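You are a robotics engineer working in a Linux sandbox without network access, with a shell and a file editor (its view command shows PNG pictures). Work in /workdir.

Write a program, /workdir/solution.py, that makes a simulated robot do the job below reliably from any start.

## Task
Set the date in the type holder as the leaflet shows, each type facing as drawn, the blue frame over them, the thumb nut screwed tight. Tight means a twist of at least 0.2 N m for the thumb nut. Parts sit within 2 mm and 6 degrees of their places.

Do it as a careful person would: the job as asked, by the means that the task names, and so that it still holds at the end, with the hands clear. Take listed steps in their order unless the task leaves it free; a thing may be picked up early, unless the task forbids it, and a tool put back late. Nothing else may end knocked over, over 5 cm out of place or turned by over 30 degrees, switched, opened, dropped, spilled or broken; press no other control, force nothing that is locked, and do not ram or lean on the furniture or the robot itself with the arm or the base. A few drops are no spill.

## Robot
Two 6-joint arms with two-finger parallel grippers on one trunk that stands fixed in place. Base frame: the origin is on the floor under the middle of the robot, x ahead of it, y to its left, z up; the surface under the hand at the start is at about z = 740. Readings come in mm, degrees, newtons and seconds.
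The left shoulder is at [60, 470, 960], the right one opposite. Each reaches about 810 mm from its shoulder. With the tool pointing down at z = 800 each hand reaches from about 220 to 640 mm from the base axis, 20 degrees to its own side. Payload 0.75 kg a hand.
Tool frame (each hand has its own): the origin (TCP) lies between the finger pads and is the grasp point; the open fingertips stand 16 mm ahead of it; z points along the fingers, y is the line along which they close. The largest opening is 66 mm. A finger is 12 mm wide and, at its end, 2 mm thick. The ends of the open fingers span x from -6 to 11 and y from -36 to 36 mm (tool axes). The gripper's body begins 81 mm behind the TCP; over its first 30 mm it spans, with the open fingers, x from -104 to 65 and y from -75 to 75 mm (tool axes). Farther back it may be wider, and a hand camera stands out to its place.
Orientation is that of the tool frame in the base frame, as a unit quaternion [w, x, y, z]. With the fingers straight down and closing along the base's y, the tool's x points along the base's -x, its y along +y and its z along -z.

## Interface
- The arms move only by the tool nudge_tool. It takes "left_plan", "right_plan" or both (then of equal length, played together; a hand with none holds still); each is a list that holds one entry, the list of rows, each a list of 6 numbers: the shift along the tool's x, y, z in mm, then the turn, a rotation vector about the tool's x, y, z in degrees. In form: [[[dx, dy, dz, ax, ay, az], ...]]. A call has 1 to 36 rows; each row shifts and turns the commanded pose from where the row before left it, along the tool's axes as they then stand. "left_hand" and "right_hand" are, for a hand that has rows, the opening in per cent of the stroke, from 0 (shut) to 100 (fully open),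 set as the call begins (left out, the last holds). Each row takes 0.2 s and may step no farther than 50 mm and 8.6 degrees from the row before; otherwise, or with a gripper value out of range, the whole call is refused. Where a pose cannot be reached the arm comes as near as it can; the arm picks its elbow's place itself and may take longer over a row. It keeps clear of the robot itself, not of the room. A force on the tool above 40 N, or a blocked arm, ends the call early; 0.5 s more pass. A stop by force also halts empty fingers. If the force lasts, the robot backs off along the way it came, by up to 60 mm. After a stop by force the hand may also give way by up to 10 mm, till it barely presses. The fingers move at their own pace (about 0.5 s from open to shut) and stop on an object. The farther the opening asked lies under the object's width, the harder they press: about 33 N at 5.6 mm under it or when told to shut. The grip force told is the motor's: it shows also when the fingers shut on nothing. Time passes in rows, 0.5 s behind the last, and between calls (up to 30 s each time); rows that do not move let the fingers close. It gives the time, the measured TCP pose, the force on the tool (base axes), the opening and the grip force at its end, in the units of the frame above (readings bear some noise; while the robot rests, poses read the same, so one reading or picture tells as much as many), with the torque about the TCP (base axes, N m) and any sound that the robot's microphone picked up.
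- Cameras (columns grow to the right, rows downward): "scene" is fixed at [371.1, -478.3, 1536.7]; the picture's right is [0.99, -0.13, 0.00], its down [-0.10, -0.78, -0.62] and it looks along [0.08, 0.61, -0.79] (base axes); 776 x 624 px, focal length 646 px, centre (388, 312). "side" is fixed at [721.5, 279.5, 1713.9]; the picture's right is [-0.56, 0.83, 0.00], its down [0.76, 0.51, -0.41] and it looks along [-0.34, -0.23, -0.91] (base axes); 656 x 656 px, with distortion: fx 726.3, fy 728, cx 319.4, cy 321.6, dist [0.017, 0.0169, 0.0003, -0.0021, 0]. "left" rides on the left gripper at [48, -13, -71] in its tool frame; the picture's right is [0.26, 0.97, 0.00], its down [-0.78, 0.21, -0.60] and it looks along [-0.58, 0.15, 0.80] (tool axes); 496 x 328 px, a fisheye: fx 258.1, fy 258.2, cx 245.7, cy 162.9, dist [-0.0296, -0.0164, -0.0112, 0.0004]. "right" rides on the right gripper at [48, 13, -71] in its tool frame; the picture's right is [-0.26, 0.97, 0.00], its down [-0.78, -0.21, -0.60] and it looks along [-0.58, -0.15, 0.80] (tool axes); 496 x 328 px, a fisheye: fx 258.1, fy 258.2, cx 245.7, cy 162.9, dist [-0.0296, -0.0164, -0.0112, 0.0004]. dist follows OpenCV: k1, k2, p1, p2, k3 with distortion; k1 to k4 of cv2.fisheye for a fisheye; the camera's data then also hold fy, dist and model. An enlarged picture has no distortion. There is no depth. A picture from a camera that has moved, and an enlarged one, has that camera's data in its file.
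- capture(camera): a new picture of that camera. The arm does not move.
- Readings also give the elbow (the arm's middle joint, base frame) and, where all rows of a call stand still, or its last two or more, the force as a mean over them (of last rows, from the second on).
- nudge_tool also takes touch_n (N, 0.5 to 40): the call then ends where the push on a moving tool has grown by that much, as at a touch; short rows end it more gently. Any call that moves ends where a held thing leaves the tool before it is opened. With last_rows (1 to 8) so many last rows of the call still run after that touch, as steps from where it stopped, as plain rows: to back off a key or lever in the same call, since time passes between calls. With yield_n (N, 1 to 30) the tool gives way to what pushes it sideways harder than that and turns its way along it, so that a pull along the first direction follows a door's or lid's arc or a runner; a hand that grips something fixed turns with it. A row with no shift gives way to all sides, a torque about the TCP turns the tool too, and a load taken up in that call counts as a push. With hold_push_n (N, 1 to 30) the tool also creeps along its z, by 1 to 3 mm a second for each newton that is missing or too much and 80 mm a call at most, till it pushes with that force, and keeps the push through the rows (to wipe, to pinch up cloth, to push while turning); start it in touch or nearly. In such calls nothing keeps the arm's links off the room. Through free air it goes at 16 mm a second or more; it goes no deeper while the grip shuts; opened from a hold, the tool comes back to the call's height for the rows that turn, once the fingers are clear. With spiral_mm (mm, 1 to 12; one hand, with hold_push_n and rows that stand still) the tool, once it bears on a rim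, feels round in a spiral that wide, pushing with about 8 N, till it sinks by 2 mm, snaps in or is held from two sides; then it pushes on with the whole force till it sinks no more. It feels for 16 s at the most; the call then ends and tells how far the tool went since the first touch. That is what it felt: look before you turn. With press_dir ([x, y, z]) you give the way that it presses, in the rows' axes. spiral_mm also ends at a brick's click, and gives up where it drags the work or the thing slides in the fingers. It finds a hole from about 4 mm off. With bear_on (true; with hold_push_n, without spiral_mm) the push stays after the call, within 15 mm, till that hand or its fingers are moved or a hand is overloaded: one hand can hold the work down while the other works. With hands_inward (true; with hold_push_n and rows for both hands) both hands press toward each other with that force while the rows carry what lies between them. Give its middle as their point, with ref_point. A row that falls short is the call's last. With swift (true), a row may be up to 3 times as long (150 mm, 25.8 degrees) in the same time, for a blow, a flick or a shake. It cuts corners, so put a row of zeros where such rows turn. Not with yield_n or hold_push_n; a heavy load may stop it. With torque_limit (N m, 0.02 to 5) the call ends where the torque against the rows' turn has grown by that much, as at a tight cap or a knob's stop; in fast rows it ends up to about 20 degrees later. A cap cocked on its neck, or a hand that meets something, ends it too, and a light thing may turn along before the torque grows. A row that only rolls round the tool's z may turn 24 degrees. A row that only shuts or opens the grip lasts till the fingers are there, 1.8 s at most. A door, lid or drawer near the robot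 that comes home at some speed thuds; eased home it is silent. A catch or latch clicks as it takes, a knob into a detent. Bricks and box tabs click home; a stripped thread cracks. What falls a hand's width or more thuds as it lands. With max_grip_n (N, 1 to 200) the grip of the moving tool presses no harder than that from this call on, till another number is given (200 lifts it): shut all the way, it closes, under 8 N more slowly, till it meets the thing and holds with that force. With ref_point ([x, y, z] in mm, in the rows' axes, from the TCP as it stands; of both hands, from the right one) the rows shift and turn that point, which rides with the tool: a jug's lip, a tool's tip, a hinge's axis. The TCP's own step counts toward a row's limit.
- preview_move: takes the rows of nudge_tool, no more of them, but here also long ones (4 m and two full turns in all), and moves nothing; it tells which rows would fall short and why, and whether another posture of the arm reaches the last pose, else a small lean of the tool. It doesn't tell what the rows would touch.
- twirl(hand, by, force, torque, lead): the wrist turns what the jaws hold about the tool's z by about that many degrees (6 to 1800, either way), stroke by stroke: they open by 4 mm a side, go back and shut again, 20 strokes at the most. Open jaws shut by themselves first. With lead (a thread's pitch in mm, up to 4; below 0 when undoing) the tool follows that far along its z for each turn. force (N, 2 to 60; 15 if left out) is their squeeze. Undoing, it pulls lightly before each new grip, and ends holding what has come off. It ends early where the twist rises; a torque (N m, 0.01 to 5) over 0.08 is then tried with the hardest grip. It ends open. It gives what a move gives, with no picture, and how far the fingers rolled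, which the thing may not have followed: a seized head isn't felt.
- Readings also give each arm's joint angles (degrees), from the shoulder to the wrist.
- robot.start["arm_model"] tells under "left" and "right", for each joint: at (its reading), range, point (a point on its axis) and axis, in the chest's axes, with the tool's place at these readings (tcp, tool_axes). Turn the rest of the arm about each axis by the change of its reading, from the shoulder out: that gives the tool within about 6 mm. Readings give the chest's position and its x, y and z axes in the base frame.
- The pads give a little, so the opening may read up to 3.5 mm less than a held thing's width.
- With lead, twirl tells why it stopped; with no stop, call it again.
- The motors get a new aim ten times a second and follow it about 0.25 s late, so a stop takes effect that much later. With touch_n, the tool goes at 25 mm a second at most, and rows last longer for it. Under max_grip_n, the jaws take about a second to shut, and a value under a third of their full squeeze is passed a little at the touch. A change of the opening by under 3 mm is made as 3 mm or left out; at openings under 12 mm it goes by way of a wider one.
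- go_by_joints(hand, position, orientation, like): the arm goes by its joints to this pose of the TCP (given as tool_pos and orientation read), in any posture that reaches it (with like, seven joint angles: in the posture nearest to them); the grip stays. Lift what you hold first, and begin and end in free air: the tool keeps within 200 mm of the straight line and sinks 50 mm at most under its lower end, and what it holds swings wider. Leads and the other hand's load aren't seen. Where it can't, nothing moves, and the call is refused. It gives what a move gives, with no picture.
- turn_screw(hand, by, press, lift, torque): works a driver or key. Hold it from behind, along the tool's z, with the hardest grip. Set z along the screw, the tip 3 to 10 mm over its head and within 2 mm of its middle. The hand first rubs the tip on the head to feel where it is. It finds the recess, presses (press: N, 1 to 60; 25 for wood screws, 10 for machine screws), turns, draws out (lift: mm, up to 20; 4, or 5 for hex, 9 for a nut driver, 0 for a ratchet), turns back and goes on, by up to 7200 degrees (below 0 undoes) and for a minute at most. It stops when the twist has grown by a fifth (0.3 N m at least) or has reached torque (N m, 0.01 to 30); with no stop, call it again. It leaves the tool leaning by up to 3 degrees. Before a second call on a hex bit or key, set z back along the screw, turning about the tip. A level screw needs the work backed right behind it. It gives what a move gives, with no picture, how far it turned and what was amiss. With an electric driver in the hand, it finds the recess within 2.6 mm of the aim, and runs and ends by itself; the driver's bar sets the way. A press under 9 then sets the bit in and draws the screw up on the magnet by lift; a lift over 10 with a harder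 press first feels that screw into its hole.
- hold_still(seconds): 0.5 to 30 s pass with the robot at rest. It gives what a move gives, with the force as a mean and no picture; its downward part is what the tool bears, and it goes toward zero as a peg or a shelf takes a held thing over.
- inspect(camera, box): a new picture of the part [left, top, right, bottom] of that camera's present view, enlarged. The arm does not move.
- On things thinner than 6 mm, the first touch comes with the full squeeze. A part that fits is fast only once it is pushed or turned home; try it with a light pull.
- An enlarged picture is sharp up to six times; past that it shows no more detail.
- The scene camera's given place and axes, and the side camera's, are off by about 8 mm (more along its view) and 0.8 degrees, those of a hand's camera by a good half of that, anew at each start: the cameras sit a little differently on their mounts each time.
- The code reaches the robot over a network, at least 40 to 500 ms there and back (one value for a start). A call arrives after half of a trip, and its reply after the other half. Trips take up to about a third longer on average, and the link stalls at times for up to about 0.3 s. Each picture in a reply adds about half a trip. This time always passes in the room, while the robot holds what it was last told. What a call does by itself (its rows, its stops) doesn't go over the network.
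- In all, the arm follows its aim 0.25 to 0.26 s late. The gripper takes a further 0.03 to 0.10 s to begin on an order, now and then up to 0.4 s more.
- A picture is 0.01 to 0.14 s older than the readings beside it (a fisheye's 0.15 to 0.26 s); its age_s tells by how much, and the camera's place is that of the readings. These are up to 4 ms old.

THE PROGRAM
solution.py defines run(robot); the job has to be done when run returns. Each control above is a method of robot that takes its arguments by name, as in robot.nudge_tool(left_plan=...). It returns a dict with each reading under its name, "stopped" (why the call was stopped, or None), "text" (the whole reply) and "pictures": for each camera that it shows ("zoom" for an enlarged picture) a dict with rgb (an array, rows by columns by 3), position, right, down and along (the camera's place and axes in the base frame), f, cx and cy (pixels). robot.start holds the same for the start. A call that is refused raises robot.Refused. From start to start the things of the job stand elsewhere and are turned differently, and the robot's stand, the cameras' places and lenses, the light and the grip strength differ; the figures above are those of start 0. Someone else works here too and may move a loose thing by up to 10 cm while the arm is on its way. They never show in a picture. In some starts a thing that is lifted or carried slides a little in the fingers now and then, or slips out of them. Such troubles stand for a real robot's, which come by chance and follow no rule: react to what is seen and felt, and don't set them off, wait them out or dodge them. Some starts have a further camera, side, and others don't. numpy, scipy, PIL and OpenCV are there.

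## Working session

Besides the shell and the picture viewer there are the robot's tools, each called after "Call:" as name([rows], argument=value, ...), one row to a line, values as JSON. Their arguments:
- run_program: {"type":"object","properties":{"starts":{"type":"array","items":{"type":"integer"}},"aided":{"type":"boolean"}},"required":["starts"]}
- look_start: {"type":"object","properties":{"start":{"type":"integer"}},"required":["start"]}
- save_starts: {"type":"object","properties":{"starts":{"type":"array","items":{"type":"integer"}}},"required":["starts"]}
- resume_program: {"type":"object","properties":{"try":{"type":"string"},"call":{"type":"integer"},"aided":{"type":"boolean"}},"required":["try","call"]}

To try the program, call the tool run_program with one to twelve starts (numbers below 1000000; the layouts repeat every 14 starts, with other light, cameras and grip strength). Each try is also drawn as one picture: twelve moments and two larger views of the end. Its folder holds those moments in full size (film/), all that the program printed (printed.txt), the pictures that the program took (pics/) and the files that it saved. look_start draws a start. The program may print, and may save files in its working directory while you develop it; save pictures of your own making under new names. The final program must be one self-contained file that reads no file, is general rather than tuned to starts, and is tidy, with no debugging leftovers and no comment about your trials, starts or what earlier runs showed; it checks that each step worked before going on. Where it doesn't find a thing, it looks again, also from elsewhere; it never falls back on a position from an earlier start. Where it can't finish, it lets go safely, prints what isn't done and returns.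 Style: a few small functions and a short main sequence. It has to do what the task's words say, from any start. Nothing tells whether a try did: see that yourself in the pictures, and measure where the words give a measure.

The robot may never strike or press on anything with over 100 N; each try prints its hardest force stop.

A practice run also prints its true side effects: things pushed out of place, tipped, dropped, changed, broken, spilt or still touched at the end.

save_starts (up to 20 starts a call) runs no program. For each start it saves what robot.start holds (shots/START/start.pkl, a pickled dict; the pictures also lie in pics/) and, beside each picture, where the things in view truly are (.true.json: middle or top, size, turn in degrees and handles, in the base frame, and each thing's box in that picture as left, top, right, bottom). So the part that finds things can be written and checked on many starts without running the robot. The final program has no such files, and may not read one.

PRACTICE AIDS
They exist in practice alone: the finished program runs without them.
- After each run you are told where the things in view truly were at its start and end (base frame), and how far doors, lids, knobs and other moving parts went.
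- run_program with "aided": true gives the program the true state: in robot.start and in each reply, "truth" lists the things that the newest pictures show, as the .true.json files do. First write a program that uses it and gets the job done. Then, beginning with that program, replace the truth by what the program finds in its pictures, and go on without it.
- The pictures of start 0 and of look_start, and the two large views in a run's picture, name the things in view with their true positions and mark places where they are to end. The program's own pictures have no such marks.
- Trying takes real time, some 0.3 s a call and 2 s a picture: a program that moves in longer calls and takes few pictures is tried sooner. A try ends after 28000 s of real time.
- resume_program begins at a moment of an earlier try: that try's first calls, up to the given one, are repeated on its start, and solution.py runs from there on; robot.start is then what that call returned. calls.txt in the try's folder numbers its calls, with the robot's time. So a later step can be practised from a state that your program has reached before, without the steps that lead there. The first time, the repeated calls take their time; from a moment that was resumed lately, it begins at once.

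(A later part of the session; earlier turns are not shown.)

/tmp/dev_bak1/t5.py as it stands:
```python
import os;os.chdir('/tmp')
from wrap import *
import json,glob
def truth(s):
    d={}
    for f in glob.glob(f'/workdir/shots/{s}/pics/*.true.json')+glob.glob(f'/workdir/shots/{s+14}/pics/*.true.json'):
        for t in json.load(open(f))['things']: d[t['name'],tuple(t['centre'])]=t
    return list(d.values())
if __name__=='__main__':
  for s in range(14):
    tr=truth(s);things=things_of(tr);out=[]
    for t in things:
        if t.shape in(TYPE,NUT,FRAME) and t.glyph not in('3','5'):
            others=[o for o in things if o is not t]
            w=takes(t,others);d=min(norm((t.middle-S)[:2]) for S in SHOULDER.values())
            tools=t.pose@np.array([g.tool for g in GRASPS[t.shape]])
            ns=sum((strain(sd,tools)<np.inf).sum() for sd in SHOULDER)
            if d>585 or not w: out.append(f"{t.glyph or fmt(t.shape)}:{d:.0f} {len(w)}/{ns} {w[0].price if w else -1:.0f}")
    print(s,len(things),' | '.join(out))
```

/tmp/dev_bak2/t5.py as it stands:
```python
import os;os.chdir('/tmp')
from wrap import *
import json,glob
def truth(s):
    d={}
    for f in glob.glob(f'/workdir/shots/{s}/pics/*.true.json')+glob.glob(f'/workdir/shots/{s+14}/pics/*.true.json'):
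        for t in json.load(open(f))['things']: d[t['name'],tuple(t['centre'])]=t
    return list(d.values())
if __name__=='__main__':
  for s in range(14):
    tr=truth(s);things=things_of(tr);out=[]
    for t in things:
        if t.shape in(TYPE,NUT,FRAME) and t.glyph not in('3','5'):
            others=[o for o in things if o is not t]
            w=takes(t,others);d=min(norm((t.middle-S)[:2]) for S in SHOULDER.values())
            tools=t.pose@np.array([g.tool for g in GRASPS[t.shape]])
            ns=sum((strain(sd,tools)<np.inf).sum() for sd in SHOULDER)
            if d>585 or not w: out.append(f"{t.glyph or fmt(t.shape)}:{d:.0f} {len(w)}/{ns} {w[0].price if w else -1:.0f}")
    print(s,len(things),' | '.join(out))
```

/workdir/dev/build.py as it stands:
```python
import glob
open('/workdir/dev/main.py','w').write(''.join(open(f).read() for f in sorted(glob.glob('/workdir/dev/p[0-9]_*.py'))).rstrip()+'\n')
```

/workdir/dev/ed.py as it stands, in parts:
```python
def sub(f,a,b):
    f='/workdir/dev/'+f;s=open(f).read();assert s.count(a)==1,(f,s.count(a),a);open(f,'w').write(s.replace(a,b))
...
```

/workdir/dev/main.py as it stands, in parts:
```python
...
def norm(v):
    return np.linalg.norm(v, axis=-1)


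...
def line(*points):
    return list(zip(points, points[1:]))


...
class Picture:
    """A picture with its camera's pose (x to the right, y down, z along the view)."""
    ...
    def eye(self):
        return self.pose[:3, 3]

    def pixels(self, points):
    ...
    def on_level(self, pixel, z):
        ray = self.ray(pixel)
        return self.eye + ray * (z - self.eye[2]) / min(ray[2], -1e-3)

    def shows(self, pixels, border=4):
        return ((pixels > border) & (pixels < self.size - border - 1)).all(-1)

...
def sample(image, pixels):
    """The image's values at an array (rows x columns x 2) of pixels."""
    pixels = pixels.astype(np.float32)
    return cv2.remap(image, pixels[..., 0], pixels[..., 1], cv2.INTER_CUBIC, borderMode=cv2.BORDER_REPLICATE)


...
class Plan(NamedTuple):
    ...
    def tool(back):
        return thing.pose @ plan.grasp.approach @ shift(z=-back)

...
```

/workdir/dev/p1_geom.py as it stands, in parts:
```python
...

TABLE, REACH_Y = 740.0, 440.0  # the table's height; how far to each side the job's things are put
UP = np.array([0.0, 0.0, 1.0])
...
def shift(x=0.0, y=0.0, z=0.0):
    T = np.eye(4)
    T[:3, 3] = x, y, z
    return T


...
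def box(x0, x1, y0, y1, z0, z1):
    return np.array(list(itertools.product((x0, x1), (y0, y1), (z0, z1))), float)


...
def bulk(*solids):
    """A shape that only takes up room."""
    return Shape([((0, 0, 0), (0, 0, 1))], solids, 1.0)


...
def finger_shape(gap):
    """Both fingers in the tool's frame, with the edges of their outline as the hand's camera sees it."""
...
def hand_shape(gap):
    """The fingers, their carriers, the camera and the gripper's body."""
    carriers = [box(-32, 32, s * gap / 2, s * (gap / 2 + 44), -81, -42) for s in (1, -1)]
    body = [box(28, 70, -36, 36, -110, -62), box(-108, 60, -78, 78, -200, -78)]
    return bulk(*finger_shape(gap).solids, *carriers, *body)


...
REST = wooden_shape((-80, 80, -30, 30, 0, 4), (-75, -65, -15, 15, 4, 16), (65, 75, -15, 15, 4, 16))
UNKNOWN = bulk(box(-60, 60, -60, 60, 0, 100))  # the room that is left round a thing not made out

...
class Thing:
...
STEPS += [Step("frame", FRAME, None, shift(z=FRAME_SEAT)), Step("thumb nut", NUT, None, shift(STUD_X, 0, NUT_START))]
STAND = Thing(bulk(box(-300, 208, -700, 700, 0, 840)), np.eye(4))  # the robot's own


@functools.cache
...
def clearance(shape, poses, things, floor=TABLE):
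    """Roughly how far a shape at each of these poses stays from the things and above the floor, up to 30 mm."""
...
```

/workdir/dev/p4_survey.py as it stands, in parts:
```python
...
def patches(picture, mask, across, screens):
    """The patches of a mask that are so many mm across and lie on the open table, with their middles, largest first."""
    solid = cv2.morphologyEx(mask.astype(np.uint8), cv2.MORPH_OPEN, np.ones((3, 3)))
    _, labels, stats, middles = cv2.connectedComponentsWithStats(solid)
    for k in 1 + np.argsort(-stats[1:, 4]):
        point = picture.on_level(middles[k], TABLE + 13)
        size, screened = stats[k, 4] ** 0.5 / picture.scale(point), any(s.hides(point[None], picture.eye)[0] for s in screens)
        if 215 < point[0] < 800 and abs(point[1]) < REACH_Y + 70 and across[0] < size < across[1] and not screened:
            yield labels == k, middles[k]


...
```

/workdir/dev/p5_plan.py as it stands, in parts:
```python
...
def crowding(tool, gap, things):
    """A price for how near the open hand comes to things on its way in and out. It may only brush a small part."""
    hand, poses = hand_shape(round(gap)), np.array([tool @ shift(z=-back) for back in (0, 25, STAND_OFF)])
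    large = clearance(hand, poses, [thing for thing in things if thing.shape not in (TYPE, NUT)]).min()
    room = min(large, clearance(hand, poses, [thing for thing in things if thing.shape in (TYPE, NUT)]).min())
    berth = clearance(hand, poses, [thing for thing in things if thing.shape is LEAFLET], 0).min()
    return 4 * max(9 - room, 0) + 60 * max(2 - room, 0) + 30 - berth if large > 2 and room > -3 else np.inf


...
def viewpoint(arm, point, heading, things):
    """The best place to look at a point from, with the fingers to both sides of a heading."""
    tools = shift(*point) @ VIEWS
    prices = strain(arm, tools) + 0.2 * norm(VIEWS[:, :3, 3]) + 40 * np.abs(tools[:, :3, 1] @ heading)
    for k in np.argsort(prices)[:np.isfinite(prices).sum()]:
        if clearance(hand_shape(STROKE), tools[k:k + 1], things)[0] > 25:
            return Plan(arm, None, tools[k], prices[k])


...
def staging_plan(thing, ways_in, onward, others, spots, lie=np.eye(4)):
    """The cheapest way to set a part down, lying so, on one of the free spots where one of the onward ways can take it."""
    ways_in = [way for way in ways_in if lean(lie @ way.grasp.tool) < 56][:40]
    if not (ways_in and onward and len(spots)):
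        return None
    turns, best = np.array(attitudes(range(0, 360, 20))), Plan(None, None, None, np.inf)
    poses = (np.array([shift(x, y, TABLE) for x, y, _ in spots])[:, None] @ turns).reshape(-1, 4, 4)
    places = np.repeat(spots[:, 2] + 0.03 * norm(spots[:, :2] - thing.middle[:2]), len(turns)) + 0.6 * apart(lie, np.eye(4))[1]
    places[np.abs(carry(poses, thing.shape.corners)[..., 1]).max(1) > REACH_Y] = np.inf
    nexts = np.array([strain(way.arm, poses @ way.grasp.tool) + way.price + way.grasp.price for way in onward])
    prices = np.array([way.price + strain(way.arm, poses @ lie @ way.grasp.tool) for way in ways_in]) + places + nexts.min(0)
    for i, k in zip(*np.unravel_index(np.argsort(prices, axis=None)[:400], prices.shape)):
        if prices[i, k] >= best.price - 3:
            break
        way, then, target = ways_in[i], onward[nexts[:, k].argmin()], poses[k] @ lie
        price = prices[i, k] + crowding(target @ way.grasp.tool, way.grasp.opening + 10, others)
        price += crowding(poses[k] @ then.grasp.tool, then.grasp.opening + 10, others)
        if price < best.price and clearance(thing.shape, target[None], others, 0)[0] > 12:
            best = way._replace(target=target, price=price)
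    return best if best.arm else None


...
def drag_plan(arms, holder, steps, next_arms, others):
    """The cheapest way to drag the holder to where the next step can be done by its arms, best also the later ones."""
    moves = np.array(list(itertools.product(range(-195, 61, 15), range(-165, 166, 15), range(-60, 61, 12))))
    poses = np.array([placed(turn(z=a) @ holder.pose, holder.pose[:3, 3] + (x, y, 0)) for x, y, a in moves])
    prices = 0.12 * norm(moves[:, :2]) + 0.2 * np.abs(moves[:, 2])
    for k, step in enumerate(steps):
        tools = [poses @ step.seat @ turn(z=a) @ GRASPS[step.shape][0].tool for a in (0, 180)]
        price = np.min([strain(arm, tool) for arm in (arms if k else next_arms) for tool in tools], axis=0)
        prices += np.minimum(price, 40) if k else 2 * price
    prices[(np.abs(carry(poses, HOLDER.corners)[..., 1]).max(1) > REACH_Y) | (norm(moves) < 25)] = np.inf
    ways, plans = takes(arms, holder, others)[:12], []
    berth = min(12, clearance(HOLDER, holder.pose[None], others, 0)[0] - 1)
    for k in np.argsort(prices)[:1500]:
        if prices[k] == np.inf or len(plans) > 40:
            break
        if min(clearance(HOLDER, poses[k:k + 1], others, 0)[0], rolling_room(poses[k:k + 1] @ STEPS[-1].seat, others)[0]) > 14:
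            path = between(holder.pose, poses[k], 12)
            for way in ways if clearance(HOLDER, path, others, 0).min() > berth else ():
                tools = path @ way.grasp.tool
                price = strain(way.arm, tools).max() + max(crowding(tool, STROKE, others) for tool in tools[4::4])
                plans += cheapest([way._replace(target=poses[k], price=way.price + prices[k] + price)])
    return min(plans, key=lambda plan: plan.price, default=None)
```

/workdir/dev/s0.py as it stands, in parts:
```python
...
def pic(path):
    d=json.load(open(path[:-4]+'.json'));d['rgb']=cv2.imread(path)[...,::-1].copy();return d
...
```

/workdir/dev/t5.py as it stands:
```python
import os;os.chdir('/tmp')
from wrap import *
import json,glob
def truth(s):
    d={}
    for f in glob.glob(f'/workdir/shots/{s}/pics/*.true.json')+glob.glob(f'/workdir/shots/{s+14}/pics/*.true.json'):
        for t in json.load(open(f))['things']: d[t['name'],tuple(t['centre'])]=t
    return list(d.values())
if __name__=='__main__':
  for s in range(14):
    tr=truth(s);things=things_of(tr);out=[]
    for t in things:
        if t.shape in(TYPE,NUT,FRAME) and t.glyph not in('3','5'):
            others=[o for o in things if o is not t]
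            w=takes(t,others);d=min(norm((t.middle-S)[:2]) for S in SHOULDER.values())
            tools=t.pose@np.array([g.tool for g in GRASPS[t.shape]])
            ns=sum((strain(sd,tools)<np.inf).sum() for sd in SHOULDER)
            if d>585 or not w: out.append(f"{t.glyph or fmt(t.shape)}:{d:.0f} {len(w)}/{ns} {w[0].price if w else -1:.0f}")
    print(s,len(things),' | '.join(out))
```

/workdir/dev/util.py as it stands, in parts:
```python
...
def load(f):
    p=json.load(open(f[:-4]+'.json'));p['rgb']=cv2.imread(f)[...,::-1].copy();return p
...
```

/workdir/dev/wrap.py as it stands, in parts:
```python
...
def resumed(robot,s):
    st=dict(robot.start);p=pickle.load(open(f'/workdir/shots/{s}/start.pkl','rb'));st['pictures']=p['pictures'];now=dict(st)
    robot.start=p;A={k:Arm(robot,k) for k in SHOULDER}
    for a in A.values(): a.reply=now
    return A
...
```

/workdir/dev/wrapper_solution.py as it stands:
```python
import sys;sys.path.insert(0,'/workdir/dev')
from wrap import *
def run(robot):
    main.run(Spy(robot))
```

View /workdir/v/a.png

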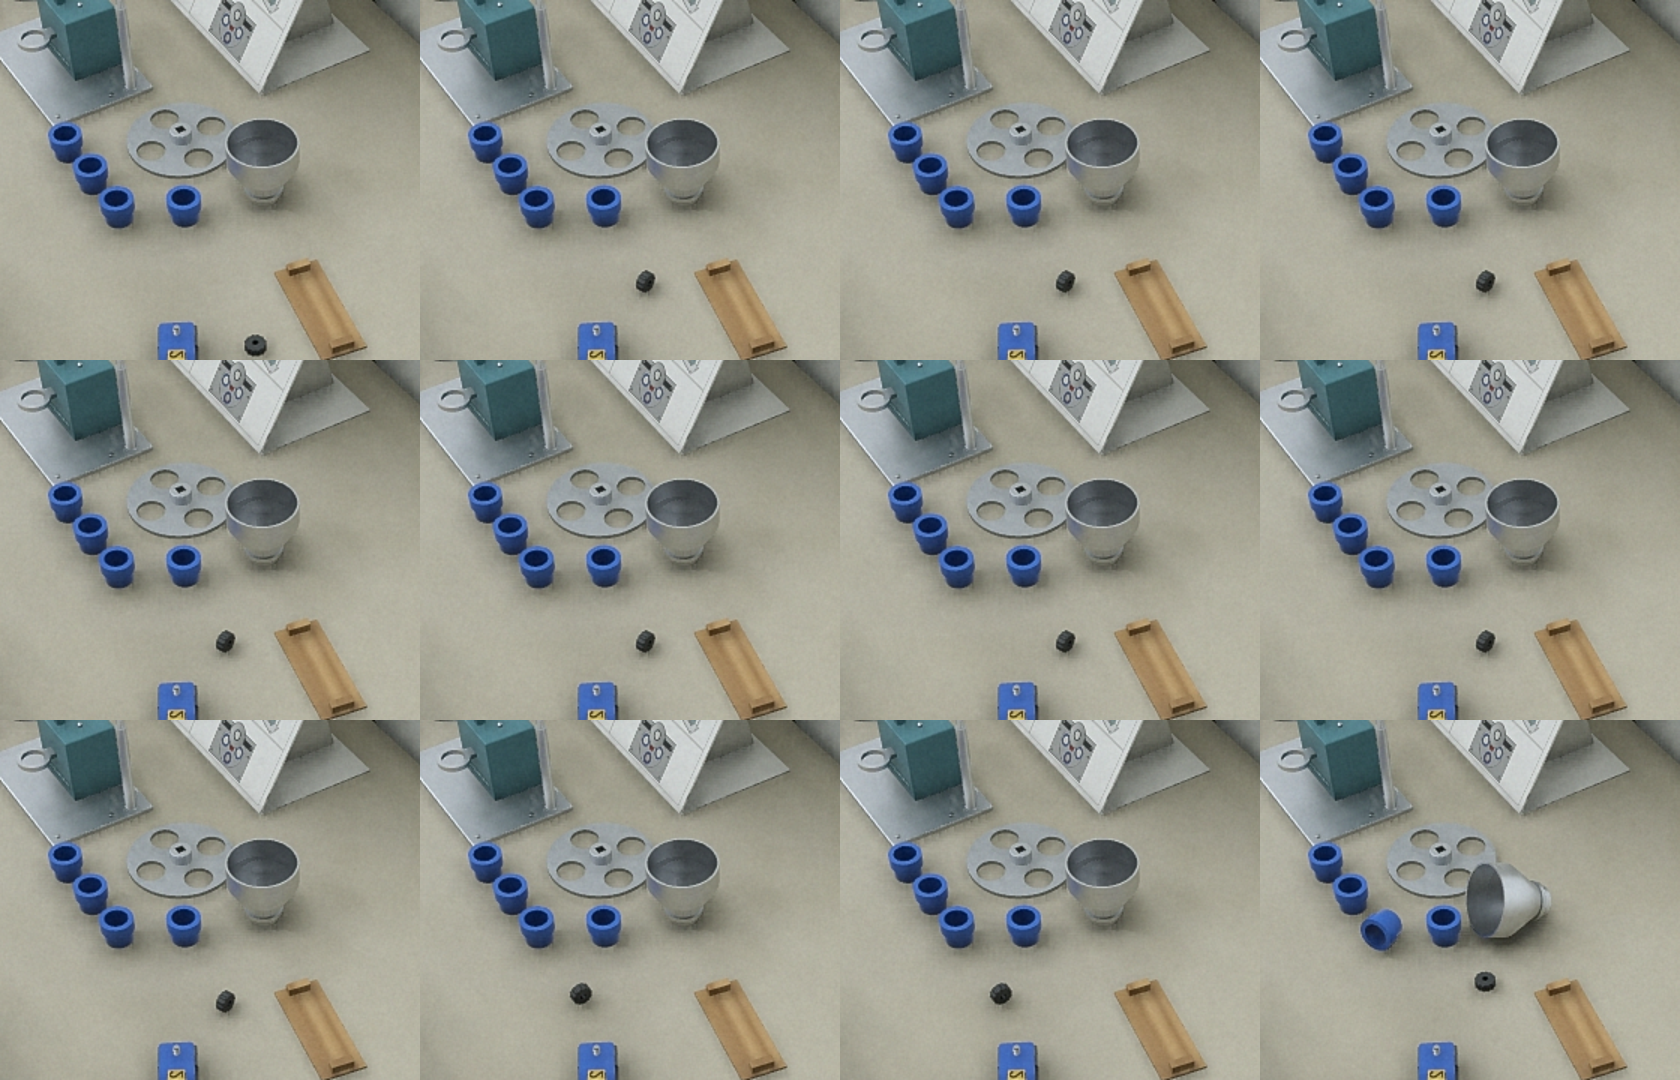

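```bash
cd /workdir; ls shots | tr '\n' ' '; cat dev/mock.py | head -60; cat dev/t6.py; sed -n 1,60p dev/p2_vision.py
```

```text
0 1 10 11 12 13 14 15 16 17 18 19 2 3 4 5 6 65 7 8 9 from s0 import *
import wrap,sys
class Mock:
    """replays a run's first scene picture and its zooms"""
    def __init__(s,d):
        fs=sorted(glob.glob(d+'/pics/*.png'));s.wide=pic([f for f in fs if 'scene' in f and '000_' not in f][0]);s.z=[pic(f) for f in fs if 'zoom' in f][:14]
        s.z=[z for z in s.z if norm(np.array(z['position'])-s.wide['position'])<1];s.miss=0
    def capture(s,camera): return dict(pictures={camera:s.wide})
    def inspect(s,camera,box):
        W=Picture(s.wide);c=(np.array(box[:2])+box[2:])/2;w=box[2]-box[0]
        def cost(z):
            Z=Picture(z);return norm(W.pixels(Z.eye+1000*Z.ray(Z.size/2))-c)/w+abs(np.log(Z.size[0]/Z.f*W.f/w))
        z=min(s.z,key=cost)
        if cost(z)>0.5:
            s.miss+=1;k=776/w;z=dict(s.wide);z['rgb']=cv2.resize(s.wide['rgb'][box[1]:box[3],box[0]:box[2]],None,fx=k,fy=k,interpolation=cv2.INTER_CUBIC)
            z.update(f=z['f']*k,cx=(z['cx']-box[0])*k,cy=(z['cy']-box[1])*k);z.pop('fy',None)
        return dict(pictures=dict(zoom=z))
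if __name__=='__main__':
    for d in sys.argv[1:]:
        s=int(d.split('start')[-1]);os.makedirs(f'/tmp/m{s}',exist_ok=True);os.chdir(f'/tmp/m{s}');os.system('rm -f *.jpg');N[0]=0;wrap.LOG=open('log.txt','w')
        M=Mock(d);M.start=pickle.load(open(f'/workdir/shots/{s%14}/start.pkl','rb'));T=Table(M);t0=time.time();T.survey();print(s,s%14,f'{time.time()-t0:.0f}s',M.miss,compare(T.things,known(s)),flush=True)
from s0 import *
import sys,collections
LEAF=[(784,116,-76),(719,-41,-88),(790,10,-94.5),(755,-130,-94),(775,48,-82),(807,155,-108),(777,108,-86),(797,-29,-102),(782,60,-98),(746,25,-85),(744,49,-72),(858,-25,-77),(810,0,-97.5),(774,58,-94)]
def dummy(side,rng=None):
    a=Arm.__new__(Arm);a.side=side;a.twist=np.eye(4);a.offset=np.zeros(3);a.setbacks=collections.Counter()
    if rng is not None: a.twist=turn(*rng.normal(0,2.3,3));a.offset=rng.normal(0,4,3)
    return a
def world(s,rng=None):
    T=Table.__new__(Table);T.done=0;T.wary=False;T.arms=[dummy(k,rng) for k in SHOULDER]
    x,y,a=LEAF[s];T.things=known(s)+[Thing(LEAFLET,shift(x,y,TABLE)@turn(z=a))]
    T.all(HOLDER)[0].shape=assembly(0)
    def spots():
        g=true_spots(T.things);return g[((g[:,0]-270)%30==0)|((g[:,1]+400)%30==5)][::1]
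    T.free_spots=spots
    return T
def play(T,upto=7):
    out=[];L=T.all(LEAFLET)
    for _ in range(25):
        if T.done==upto: break
        try: move,t,plan=next_move(T)
        except Failed: out.append(f'NOWAY{T.done}');break
        target=T.holder.pose@plan.target if move in(fit,tighten) else plan.target
        tools=np.array([(t.pose if move is not tighten else target)@plan.grasp.tool,target@plan.grasp.tool])
        lf=clearance(hand_shape(40),tools,L,0).min()
        out.append(f"{t.glyph or fmt(t.shape)[:2]}{dict(fit='',set_down='~' if target[2,2]>.9 else '_',drag='DRAG',tighten='T')[move.__name__]}{plan.arm.side[0].upper()}{plan.price:.0f}/{lean(tools[0]):.0f}/{lean(tools[1]):.0f}"+(f'!{lf:.0f}' if lf<30 else ''))
        if move is drag: out[-1]+=str(as_vector(inv(t.pose)@plan.target)[[0,1,5]].round())
        if move in(drag,set_down): t.pose=plan.target
        else:
            h=T.holder;T.tick_off(t);T.things.append(Thing(assembly(T.done),h.pose))
    else: out.append('ENDLESS')
    return out
if __name__=='__main__':
  seed=int(os.environ.get('SEED',0))
  for s in (map(int,sys.argv[1:]) if sys.argv[1:] else range(14)):
    T=world(s,np.random.default_rng(seed*100+s) if seed else None);t0=time.time()
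    v=[viewpoint(a,carry(T.holder.pose,[(0,0,20)])[0],T.holder.pose[:3,0],T.things) for a in T.arms]
    out=[f'V{p.price:.0f}/{lean(p.target):.0f}' if p else 'NOVIEW' for p in v]+play(T)
    print(s,f'{time.time()-t0:.0f}s',' '.join(out),flush=True)
# ---------------------------------------------------------------- pictures

class Picture:
    """A picture with its camera's pose (x to the right, y down, z along the view)."""

    def __init__(self, data, pose=None):
        self.rgb, self.f = data["rgb"], float(data["f"])
        self.focal = np.array([self.f, data.get("fy", self.f)])
        self.centre = np.array([data["cx"], data["cy"]]) - 0.5
        self.size = np.array(self.rgb.shape[1::-1])
        self.fisheye, self.dist = data.get("model") == "fisheye", np.array(data.get("dist", np.zeros(5)), float)
        if pose is None:
            axes = Rotation.from_matrix(np.array([data["right"], data["down"], data["along"]]).T)
            pose = as_pose(np.r_[data["position"], axes.as_rotvec(degrees=True)])
        self.pose = pose
        self.tone = cv2.GaussianBlur(np.sqrt(self.rgb.astype(np.float32) * 255), (0, 0), 0.8)

    @property
    def eye(self):
        return self.pose[:3, 3]

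    def pixels(self, points):
        X = (points - self.eye) @ self.pose[:3, :3]
        side, k = norm(X[..., :2]) + 1e-9, self.dist
        if self.fisheye:
            a = np.minimum(np.arctan2(side, X[..., 2]), 1.3)
            r = a * (1 + k[0] * a ** 2 + k[1] * a ** 4 + k[2] * a ** 6 + k[3] * a ** 8)
        else:
            r = np.minimum(side / np.maximum(X[..., 2], 1e-3), 5)
            r = r * (1 + k[0] * np.minimum(r, 1) ** 2 + k[1] * np.minimum(r, 1) ** 4)
        return X[..., :2] * (r / side)[..., None] * self.focal + self.centre

    def ray(self, pixel):
        way = unit(np.r_[(pixel - self.centre) / self.focal, 1])
        for _ in range(30):
            miss = (pixel - self.pixels(self.eye + self.pose[:3, :3] @ way)) / self.focal
            way = unit(way + np.r_[miss, 0] * 0.8)
        return self.pose[:3, :3] @ way

    def on_level(self, pixel, z):
        ray = self.ray(pixel)
        return self.eye + ray * (z - self.eye[2]) / min(ray[2], -1e-3)

    def shows(self, pixels, border=4):
        return ((pixels > border) & (pixels < self.size - border - 1)).all(-1)

    def scale(self, point):
        """Pixels for each mm at a point."""
        return self.f / norm(point - self.eye)


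def sample(image, pixels):
    """The image's values at an array (rows x columns x 2) of pixels."""
    pixels = pixels.astype(np.float32)
    return cv2.remap(image, pixels[..., 0], pixels[..., 1], cv2.INTER_CUBIC, borderMode=cv2.BORDER_REPLICATE)


def outline(picture, shape, pose, blockers=()):
    """The shape's edge points that should show in the picture, their pixels and the edges' normals there."""
    points, ways = shape.seen_from(carry(inv(pose), [picture.eye])[0])
```

```bash
cd /workdir/dev; cat > /tmp/ov.py <<'E'
from s0 import *
tiles=[]
for s in range(14):
    st=pickle.load(open(f'/workdir/shots/{s}/start.pkl','rb'));P=Picture(st['pictures']['scene'])
    xs=np.arange(900,150,-2.5);ys=np.arange(900,-800,-2.5)
    G=np.dstack([*np.meshgrid(xs,ys,indexing='ij'),np.full((len(xs),len(ys)),740.)])
    px=P.pixels(G);im=sample(P.rgb,px);im[~P.shows(px)]=0;im=np.ascontiguousarray(im)
    for y in (440,-440): cv2.line(im,(int((900-y)/2.5),0),(int((900-y)/2.5),300),(255,0,0),1)
    cv2.putText(im,str(s),(5,20),0,.7,(255,255,0),2)
    tiles.append(im)
tiles.append(tiles[0]*0)
cv2.imwrite('/workdir/v/a.png',np.vstack([np.hstack(tiles[i:i+3]) for i in range(0,15,3)])[...,::-1])
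E
./py /tmp/ov.py
```

```text
(no output)
```

View /workdir/v/a.png

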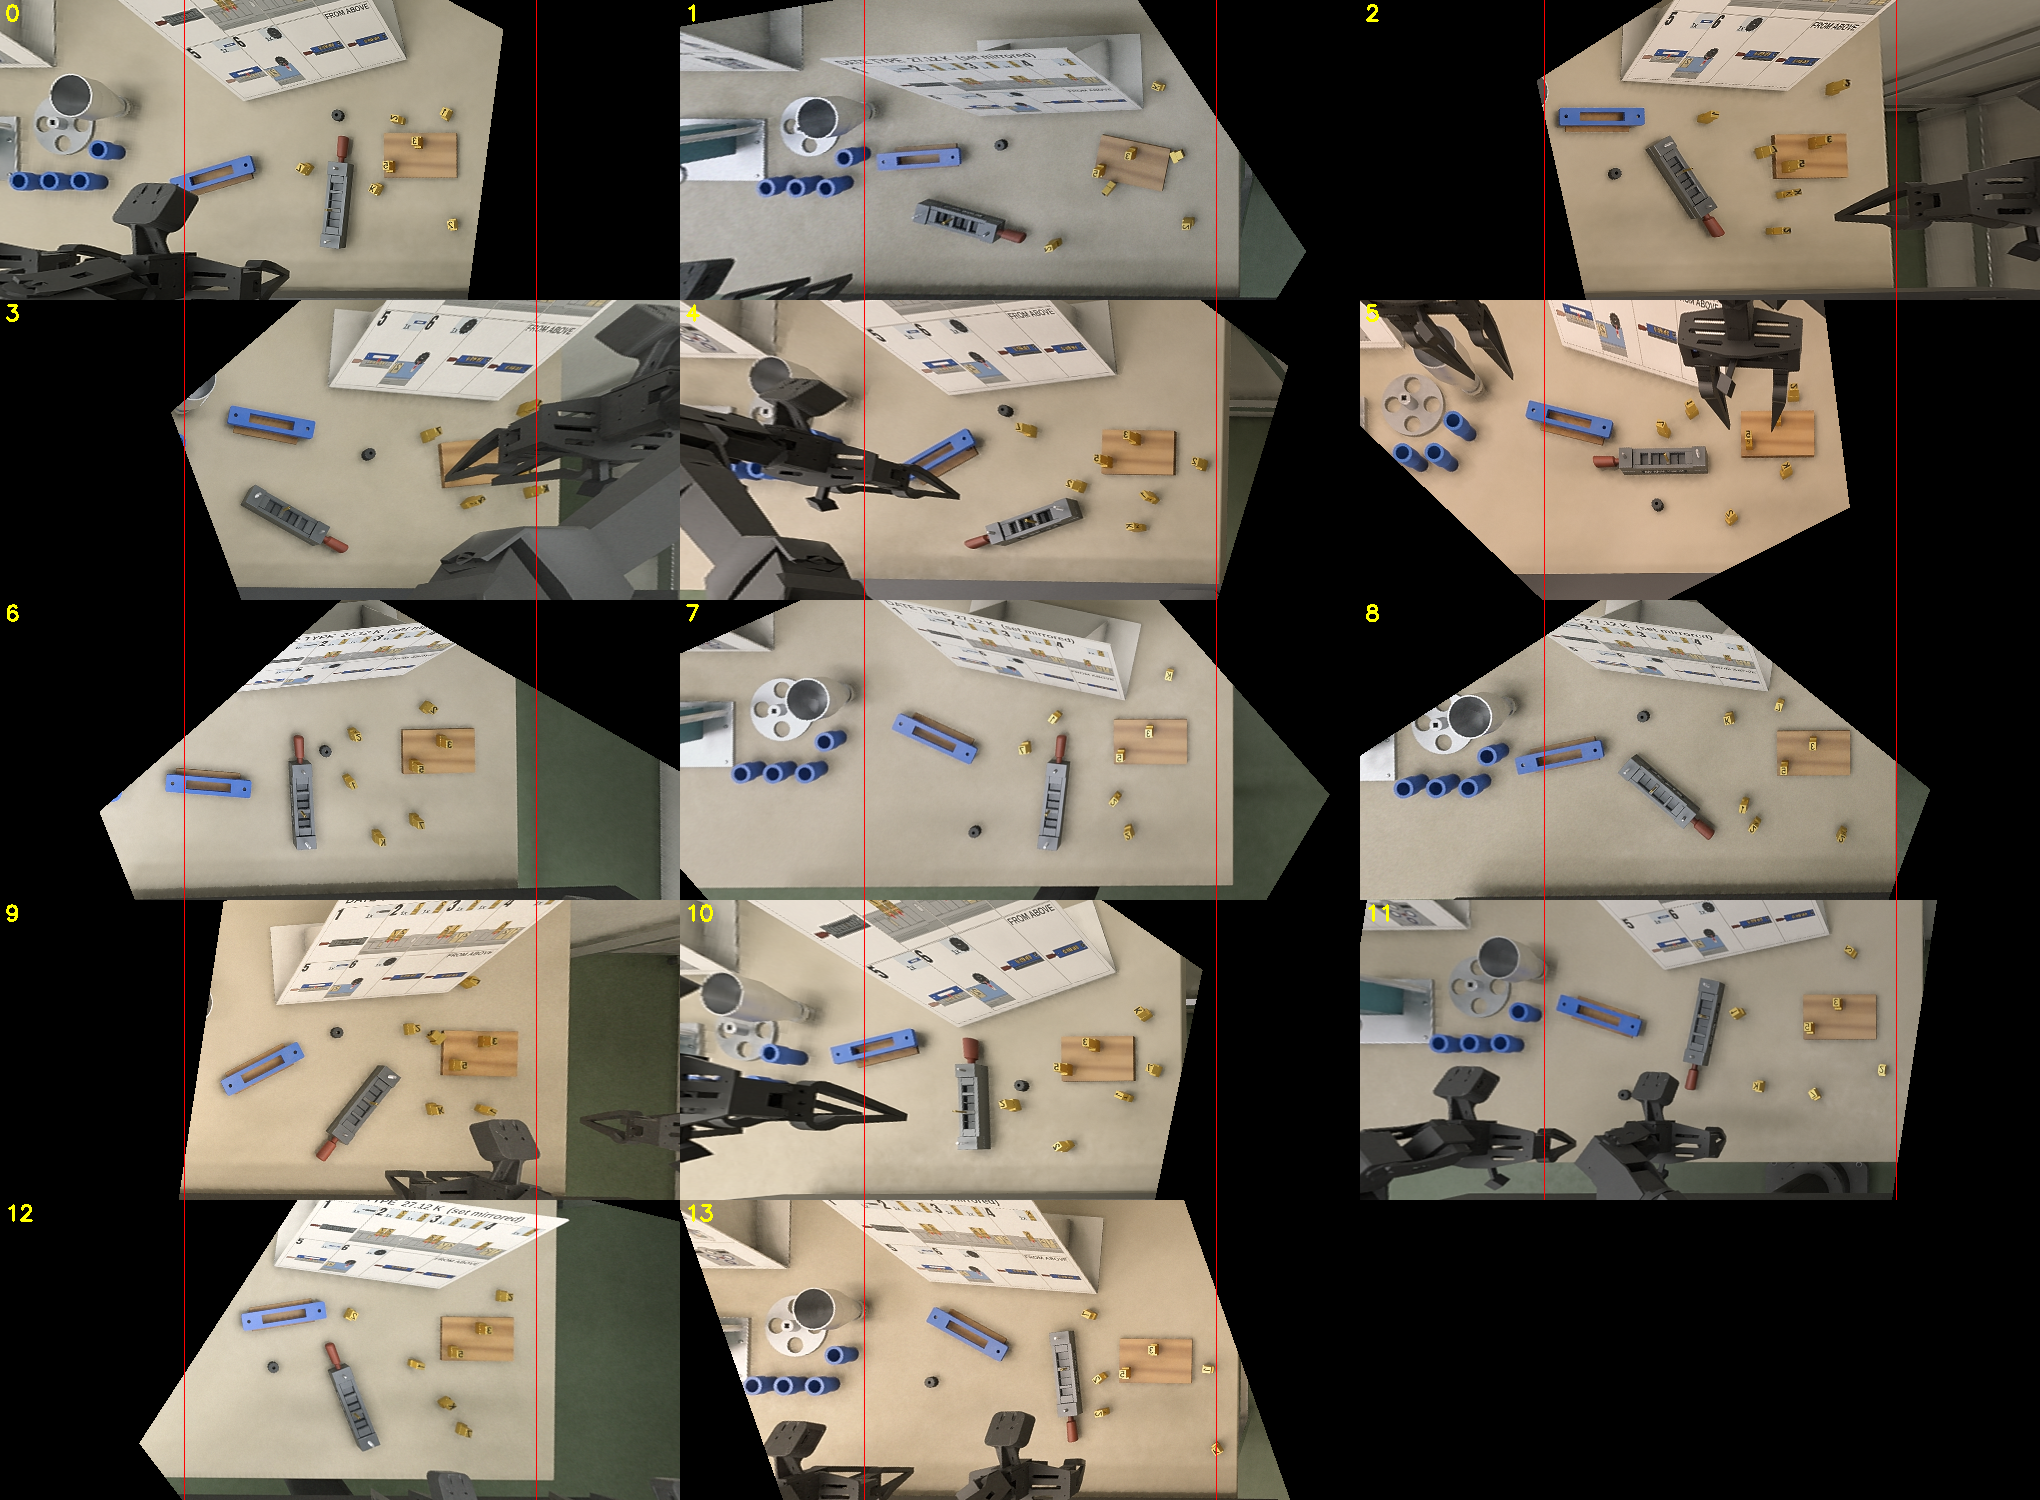

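```bash
cd /workdir/dev; cat > /tmp/hp.py <<'E'
from s0 import *
P=Picture(pic('/workdir/runs/046_start129/pics/697_scene.png'))
def px(u,v): return np.array([180+u/1.5,v/1.5])
foot=P.on_level(px(266,196),740);print('foot',foot)
for z in range(800,880,10): print(z,P.on_level(px(263,143),z).round(),norm(P.on_level(px(227,143),z)-P.on_level(px(299,143),z))/2)
for c in ((117,217),(184,216)): print('cup',P.on_level(px(*c),740).round(),[P.on_level(px(c[0],c[1]-20),z).round() for z in (770,780,790)])
E
./py /tmp/hp.py; cat /tmp/f2.py /tmp/x2.py; cat ed.py
```

```text
foot [625.  439.1 740. ]
800 [642. 471. 800.] 47.4067763993361
810 [636. 461. 810.] 46.989610116343094
820 [630. 451. 820.] 46.572443833349915
830 [624. 440. 830.] 46.15527755035691
840 [619. 430. 840.] 45.73811126736379
850 [613. 420. 850.] 45.32094498437061
860 [607. 410. 860.] 44.903778701377554
870 [601. 400. 870.] 44.48661241838442
cup [439. 512. 740.] [array([444., 515., 770.]), array([440., 504., 780.]), array([436., 494., 790.])]
cup [514. 465. 740.] [array([519., 469., 770.]), array([514., 459., 780.]), array([510., 449., 790.])]
from t6 import *
for s in (9,4,1):
    T=world(s,np.random.default_rng(s));T.things=[t for t in T.things if t.shape is not FRAME and (t.shape is not TYPE or t.glyph in "35")];T.holder.shape=assembly(6);T.done=6;nut=T.all(NUT)[0];arm=None
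    # as after taking it off the stud
    rest=T.besides(nut);out=[]
    for _ in range(3):
        ws=fittings(T.arms,STEPS[6],T.holder,rest)
        if ws: break
        move,t,plan=next_move(T);t.pose=plan.target
    way=ws[0];load=Thing(NUT,T.holder.pose@way.target)
    p=staging_plan(load,[way._replace(price=0)],from_above(T.arms,NUT),rest,T.free_spots())
    nut.pose=p.target@about(NUT.middle,turn(x=180));t0=time.time()
    print(s,p.target[:2,3],*play(T),f'{time.time()-t0:.0f}s',flush=True)
from t6 import *
rng=np.random.default_rng(int(sys.argv[1]))
REST_=[LYING[TYPE][0],LYING[TYPE][1],LYING[TYPE][2],LYING[TYPE][3],shift(z=29.8)@turn(x=180),shift(z=13.6)@turn(x=104),shift(z=13.6)@turn(x=-104)]
for n in range(int(sys.argv[2])):
    s=rng.integers(14);T=world(s,rng);T.things=[t for t in T.things if t.shape is not TYPE or t.glyph in'35']
    li=rng.integers(7) if len(sys.argv)<4 else int(sys.argv[3])
    while 1:
        x,y=rng.uniform(260,600),rng.uniform(-350,350);t=Thing(TYPE,shift(x,y,TABLE)@turn(z=rng.uniform(0,360))@REST_[li],'2')
        if clearance(TYPE,t.pose[None],T.things,0)[0]>4: break
    T.things.append(t);out=[];t0=time.time()
    for _ in range(4):
        try: move,p,plan=next_move(T)
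        except Failed: out.append('NOWAY');break
        target=T.holder.pose@plan.target if move is fit else plan.target
        out.append(f"{move.__name__}{plan.arm.side[0].upper()}{plan.price:.0f}/{lean(p.pose@plan.grasp.tool):.0f}/{lean(target@plan.grasp.tool):.0f}/t{np.degrees(np.arccos(min(1,target[2,2]))):.0f}")
        if move is fit: break
        p.pose=target
        if move is set_down and -.5<target[2,2]<-.2: p.pose=shift(*target[:2,3],TABLE)@resting(TYPE,levelled(target,target[:3,3]))
        if move is set_down and target[2,2]>.85:
            p.pose=levelled(target,target[:3,3]);p.pose[2,3]=TABLE
    print(s,li,round(x),round(y),f'{time.time()-t0:.0f}s',' '.join(out),flush=True)
def sub(f,a,b):
    f='/workdir/dev/'+f;s=open(f).read();assert s.count(a)==1,(f,s.count(a),a);open(f,'w').write(s.replace(a,b))
def span(f,a,b,new):
    """replace from a up to (not including) b; b=None: to the end"""
    f='/workdir/dev/'+f;s=open(f).read();assert s.count(a)==1,(f,s.count(a),a);i=s.index(a);j=len(s) if b is None else s.index(b,i)
    open(f,'w').write(s[:i]+new+s[j:])
```

```bash
cd /workdir/dev; for s in 0 1 2; do SEED=$s ./py t6.py > /tmp/before$s.txt & done; wait; grep -n REACH_Y p*.py; cat > /tmp/e.py <<'E'
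from ed import *
sub('p1_geom.py',"TABLE, REACH_Y = 740.0, 440.0  # the table's height; how far to each side the job's things are put","TABLE, SIDE = 740.0, 380.0  # the table's height; how far to each side there is room to work")
sub('p1_geom.py','''    body = [box(28, 70, -36, 36, -110, -62), box(-108, 60, -78, 78, -200, -78)]
    return bulk(*finger_shape(gap).solids, *carriers, *body)
''','''    return bulk(*finger_shape(gap).solids, *carriers, *BODY.solids)
''')
sub('p1_geom.py','"""The fingers, their carriers, the camera and the gripper\'s body."""','"""The fingers, their carriers and the body."""')
sub('p1_geom.py','''UNKNOWN = bulk(''','''BODY = bulk(box(28, 70, -36, 36, -110, -62), box(-108, 60, -78, 78, -200, -78))  # the hand's camera and the gripper's body
UNKNOWN = bulk(''')
sub('p1_geom.py','''np.eye(4))  # the robot's own
''','''np.eye(4))  # the robot's own
OTHER_KIT = Thing(bulk(box(0, 400, 0, 200, 0, 95)), shift(350, SIDE, TABLE))  # where another job's parts may stand
''')
sub('p4_survey.py','abs(point[1]) < REACH_Y + 70','abs(point[1]) < SIDE + 130')
sub('p5_plan.py','''    return 4 * max(9 - room, 0) + 60 * max(2 - room, 0) + 30 - berth if large > 2 and room > -3 else np.inf
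''','''    price = 4 * max(9 - room, 0) + 60 * max(2 - room, 0) + 30 - berth + 10 * max(10 - clearance(BODY, poses, [OTHER_KIT], 0)[0], 0)
    return price if large > 2 and room > -3 else np.inf
''')
sub('p5_plan.py','tools[k:k + 1], things)[0] > 25','tools[k:k + 1], [*things, OTHER_KIT])[0] > 25')
sub('p5_plan.py','thing.shape.corners)[..., 1]).max(1) > REACH_Y]','thing.shape.corners)[..., 1]).max(1) > SIDE - 40]')
sub('p5_plan.py','HOLDER.corners)[..., 1]).max(1) > REACH_Y)','HOLDER.corners)[..., 1]).max(1) > SIDE)')
E
./py /tmp/e.py; python3 build.py; grep -n REACH_Y *.py | head; for s in 0 1 2; do SEED=$s ./py t6.py > /tmp/after$s.txt & done; wait; for s in 0 1 2; do diff <(cut -d' ' -f1,3- /tmp/before$s.txt) <(cut -d' ' -f1,3- /tmp/after$s.txt); done; cat /tmp/after0.txt; nproc
```

```text
p1_geom.py:18:TABLE, REACH_Y = 740.0, 440.0  # the table's height; how far to each side the job's things are put
p4_survey.py:42:        if 215 < point[0] < 800 and abs(point[1]) < REACH_Y + 70 and across[0] < size < across[1] and not screened:
p5_plan.py:159:    places[np.abs(carry(poses, thing.shape.corners)[..., 1]).max(1) > REACH_Y] = np.inf
p5_plan.py:203:    prices[(np.abs(carry(poses, HOLDER.corners)[..., 1]).max(1) > REACH_Y) | (norm(moves) < 25)] = np.inf
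1c1
< 0 V27/0 V33/20 2R38/10/10 7L19/0/0 1~R32/10/10!29 1L15/0/0 2~R60/30/30 2L19/0/0 K~R4/0/0 KL1/0/0 FRL20/0/0 NU~L104/30/30 NUL23/0/0!19
---
> 0 V27/0 V33/20 2R38/10/10 7L19/0/0 1~R31/10/10 1L15/0/0 2~R60/30/30 2L19/0/0 K~R4/0/0 KL1/0/0 FRL20/0/0 NU~L104/30/30 NUL23/0/0!19
6c6
< 5 V23/0 V35/40 2L1/0/0 7L44/10/10 1~L62/30/30 1L15/0/0 2~R47/30/30 2L19/0/0 K~R7/0/0 KL1/0/0 FRL20/0/0 shDRAGL4/0/0[-16. -30.   0.] NUL12/0/0
---
> 5 V23/0 V35/40 2L1/0/0 7L44/10/10 1~L62/30/30 1L15/0/0 2~R47/30/30 2L19/0/0 K~R7/0/0 KL1/0/0 FRL20/0/0 shDRAGL4/0/0[-30. -14.   0.] NUL12/0/0
9c9
< 8 V25/0 V43/20 2~R31/20/20 2L1/0/0 7~R51/30/30!30 7L19/0/0 1L48/20/20 2~R33/0/0!29 2L22/0/0 K~R41/40/40 KL1/0/0 FRL20/0/0 NU~L68/20/20 NUL17/0/0
---
> 8 V25/0 V43/20 2~R31/20/20 2L1/0/0 7~R51/30/30!30 7L19/0/0 1L48/20/20 2~R33/0/0!29 2L22/0/0 K~R41/40/40 KL1/0/0 FRL20/0/0 NU~L69/20/20 NUL17/0/0
11c11
< 10 V23/0 V64/40 2L1/0/0 7~R28/0/0 7L19/0/0 1~R21/0/0 1L15/0/0 2L43/10/10!18 K~R18/10/10 KL1/0/0 FRL20/0/0 NUL22/0/0!20
---
> 10 V23/0 V64/40 2L1/0/0 7~R28/0/0 7L19/0/0 1~R21/0/0 1L15/0/0 2L43/10/10!18 K~R18/10/10 KL1/0/0 FRL35/0/0 NUL22/0/0!20
3c3
< 2 V24/0 V30/20 2~R33/20/20 2L1/0/0 7~R32/0/0 7L21/0/0 1~L68/40/40 1L15/0/0 2R91/20/20!5 KR31/20/20 FRL20/0/0 NUL18/0/0
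---
> 2 V24/0 V30/20 2~R33/20/20 2L1/0/0 7~R32/0/0 7L21/0/0 1~L68/40/40 1L15/0/0 2~R28/0/0 2L21/0/0 KR31/20/20 FRL20/0/0 NUL18/0/0
11c11
< 10 V23/0 V64/40 2L1/0/0 7~R28/0/0 7L19/0/0 1~R21/0/0 1L15/0/0 2L38/0/0!12 K~R17/10/10 KL1/0/0 FRL20/0/0 NUL22/0/0!20
---
> 10 V23/0 V64/40 2L1/0/0 7~R28/0/0 7L19/0/0 1~R21/0/0 1L15/0/0 2L38/0/0!12 K~R17/10/10 KL1/0/0 FRL35/0/0 NUL22/0/0!20
9c9
< 8 V25/0 V47/40 2~R35/20/20 2L1/0/0 7~R59/40/40 7L23/0/0 1L50/20/20 2~R35/0/0!29 2L19/0/0 K~R45/50/50 KL5/0/0 FRL20/0/0 NU~L68/20/20 NUL17/0/0
---
> 8 V25/0 V47/40 2~R35/20/20 2L1/0/0 7~R59/40/40 7L23/0/0 1L50/20/20 2~R35/0/0!29 2L19/0/0 K~R45/50/50 KL5/0/0 FRL20/0/0 NU~L69/20/20 NUL17/0/0
11c11
< 10 V23/0 V64/40 2L1/0/0 7~R28/0/0 7L19/0/0 1~R21/0/0 1L15/0/0 2L52/20/20!24 K~R15/0/0 KL1/0/0 FRL20/0/0 NUL22/0/0!20
---
> 10 V23/0 V64/40 2L1/0/0 7~R28/0/0 7L19/0/0 1~R21/0/0 1L15/0/0 2L52/20/20!24 K~R15/0/0 KL1/0/0 FRL35/0/0 NUL22/0/0!20
0 25s V27/0 V33/20 2R38/10/10 7L19/0/0 1~R31/10/10 1L15/0/0 2~R60/30/30 2L19/0/0 K~R4/0/0 KL1/0/0 FRL20/0/0 NU~L104/30/30 NUL23/0/0!19
1 25s V22/0 V45/40 2L19/0/0!12 7~R25/0/0 7L19/0/0 1~R26/0/0 1L15/0/0 2~R29/0/0 2L19/0/0 K~R68/50/50 KL1/0/0 FRL20/0/0 NU~L53/10/10 NUL16/0/0
2 14s V24/0 V36/40 2~R34/20/20 2L1/0/0 7~R37/0/0 7L20/0/0 1~L94/50/50 1L15/0/0 2~R34/0/0 2L20/0/0 KR34/20/20 FRL20/0/0 NUL18/0/0
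3 26s V23/0 V54/40 2~R9/0/0 2L1/0/0 7~R33/10/10 7L19/0/0 1~R40/10/10!25 1L15/0/0 2~R30/0/0 2L19/0/0 K~R17/0/0 KL5/0/0!26 FRL20/0/0 NU~R67/20/20 NUL16/0/0
4 20s V26/0 V26/0 2R1/0/0 7~L50/40/40 7L19/0/0 1R21/0/0!24 2R27/0/0!24 KR8/0/0!24 FRL26/0/0!24 NU~L81/30/30 NUR12/0/0
5 16s V23/0 V35/40 2L1/0/0 7L44/10/10 1~L62/30/30 1L15/0/0 2~R47/30/30 2L19/0/0 K~R7/0/0 KL1/0/0 FRL20/0/0 shDRAGL4/0/0[-30. -14.   0.] NUL12/0/0
6 14s V24/0 V63/40 2~R26/20/20!27 2L1/0/0 7~R24/0/0 7L19/0/0 1L19/0/0 2~L46/40/40 2L19/0/0 KL20/0/0!12 FRL20/0/0 NUL77/0/0!19
7 14s V34/20 V27/0 2R1/0/0 7~L55/40/40 7R21/0/0 1~R47/40/40 1R15/0/0 2R19/0/0 K~R36/40/40 KR1/0/0 FRL73/20/20 NUL17/0/0
8 27s V25/0 V43/20 2~R31/20/20 2L1/0/0 7~R51/30/30!30 7L19/0/0 1L48/20/20 2~R33/0/0!29 2L22/0/0 K~R41/40/40 KL1/0/0 FRL20/0/0 NU~L69/20/20 NUL17/0/0
9 22s V27/0 V43/20 2R22/0/0 7~R66/40/40!29 7R29/0/0 1R26/0/0 2~R46/20/20 2L22/0/0 KR19/0/0 FRL20/0/0 NU~L83/20/20 NUR24/0/0
10 14s V23/0 V64/40 2L1/0/0 7~R28/0/0 7L19/0/0 1~R21/0/0 1L15/0/0 2L43/10/10!18 K~R18/10/10 KL1/0/0 FRL35/0/0 NUL22/0/0!20
11 16s V36/40 V53/40 shDRAGL53/30/30[-170.   69.   12.] 2~R13/0/0 2L1/0/0 7~R26/0/0 7L19/0/0 1~R50/40/40 1L15/0/0 2~R161/50/50 2L19/0/0 K~R5/0/0 KL1/0/0 FRL23/0/0 NUL19/0/0
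12 12s V27/0 V33/20 2~R23/20/20 2R1/0/0 7R21/0/0 1R28/10/10 2~L78/40/40 2L19/0/0 KR62/20/20 FRL60/20/20 NUL23/0/0!19
13 21s V45/40 V27/0 2R17/10/10 7~R58/30/30!26 7R31/10/10 1R15/0/0 2R19/0/0 KR26/0/0!11 shDRAGR21/0/0[-80.  85.  36.] FRL51/2/3 NUL17/0/0
2
```

```bash
cd /workdir/dev; cat > /tmp/e.py <<'E'
from ed import *
sub('p1_geom.py','box(0, 400, 0, 200, 0, 95)','box(0, 400, 0, 200, 0, 84)')
sub('p5_plan.py','''    price = 4 * max(9 - room, 0) + 60 * max(2 - room, 0) + 30 - berth + 10 * max(10 - clearance(BODY, poses, [OTHER_KIT], 0)[0], 0)
''','''    trespass = max(10 - clearance(BODY, tool[None], [OTHER_KIT], 0)[0], 0)
    price = 4 * max(9 - room, 0) + 60 * max(2 - room, 0) + 30 - berth + 15 * trespass
''')
E
./py /tmp/e.py; python3 build.py; (./py t6.py 10 8 6 1; ./py /tmp/f2.py) & (./py /tmp/x2.py 5 14); wait
```

```text
9 5 591 278 1s set_downL63/34/45/t25 fitR2/0/0/t0
1 2 266 145 4s set_downL273/25/25/t90 set_downL40/20/45/t25 fitL1/0/0/t0
10 9s V23/0 V64/40 2L1/0/0 7~R28/0/0 7L19/0/0 1~R21/0/0 1L15/0/0 2L43/10/10!18 K~R18/10/10 KL1/0/0 FRL20/0/0 NUL22/0/0!20
0 3 432 4 11s set_downR303/20/0/t110 set_downL45/30/35/t25 fitL1/0/0/t0
8 15s V25/0 V43/20 2~R31/20/20 2L1/0/0 7~R51/30/30!30 7L19/0/0 1L48/20/20 2~R33/0/0!29 2L22/0/0 K~R41/40/40 KL1/0/0 FRL20/0/0 NU~L69/20/20 NUL17/0/0
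10 0 418 -195 8s set_downR51/20/53/t17 fitL3/0/0/t0
9 0 368 -69 2s set_downR54/40/50/t0 fitR15/0/0/t0
6 8s V24/0 V63/40 2~R26/20/20!27 2L1/0/0 7~R24/0/0 7L19/0/0 1L19/0/0 2~L46/40/40 2L19/0/0 KL20/0/0!12 FRL20/0/0 NUL77/0/0!19
11 2 308 19 9s dragL52/30/30/t0 set_downR40/10/55/t25 fitL1/0/0/t0
7 3 415 117 9s set_downL47/20/45/t25 fitR12/0/0/t0
1 16s V22/0 V45/40 2L19/0/0!12 7~R25/0/0 7L19/0/0 1~R26/0/0 1L15/0/0 2~R29/0/0 2L19/0/0 K~R68/50/50 KL1/0/0 FRL20/0/0 NU~L53/10/10 NUL16/0/0
2 2 277 -198 7s set_downR249/30/30/t90 set_downR40/50/40/t0 fitL1/0/0/t0
1 6 432 158 1s set_downL53/24/55/t25 fitL1/0/0/t0
10 2 451 -6 11s set_downL46/20/45/t25 fitL1/0/0/t0
12 1 345 -304 1s set_downR43/20/53/t17 fitR1/0/0/t0
9 [ 480. -100.] NU_R286/50/40 NU~R61/50/40 NUR12/0/0 17s
8 4 578 -94 16s set_downR283/30/40/t110 set_downL51/20/53/t17 fitL1/0/0/t0
9 0 526 -124 1s set_downR56/20/53/t17 fitR9/0/0/t0
4 3 354 -189 5s set_downR36/50/40/t0 fitR1/0/0/t0
4 [ 390. -160.] NU_R309/50/40 NU~R61/50/40 NUR12/0/0 19s
1 [450. 155.] NU_L295/40/50 NU~R66/50/40 NUL16/0/0 22s
```

```bash
cd /workdir; cp dev/wrapper_solution.py solution.py
```

```text
(no output)
```

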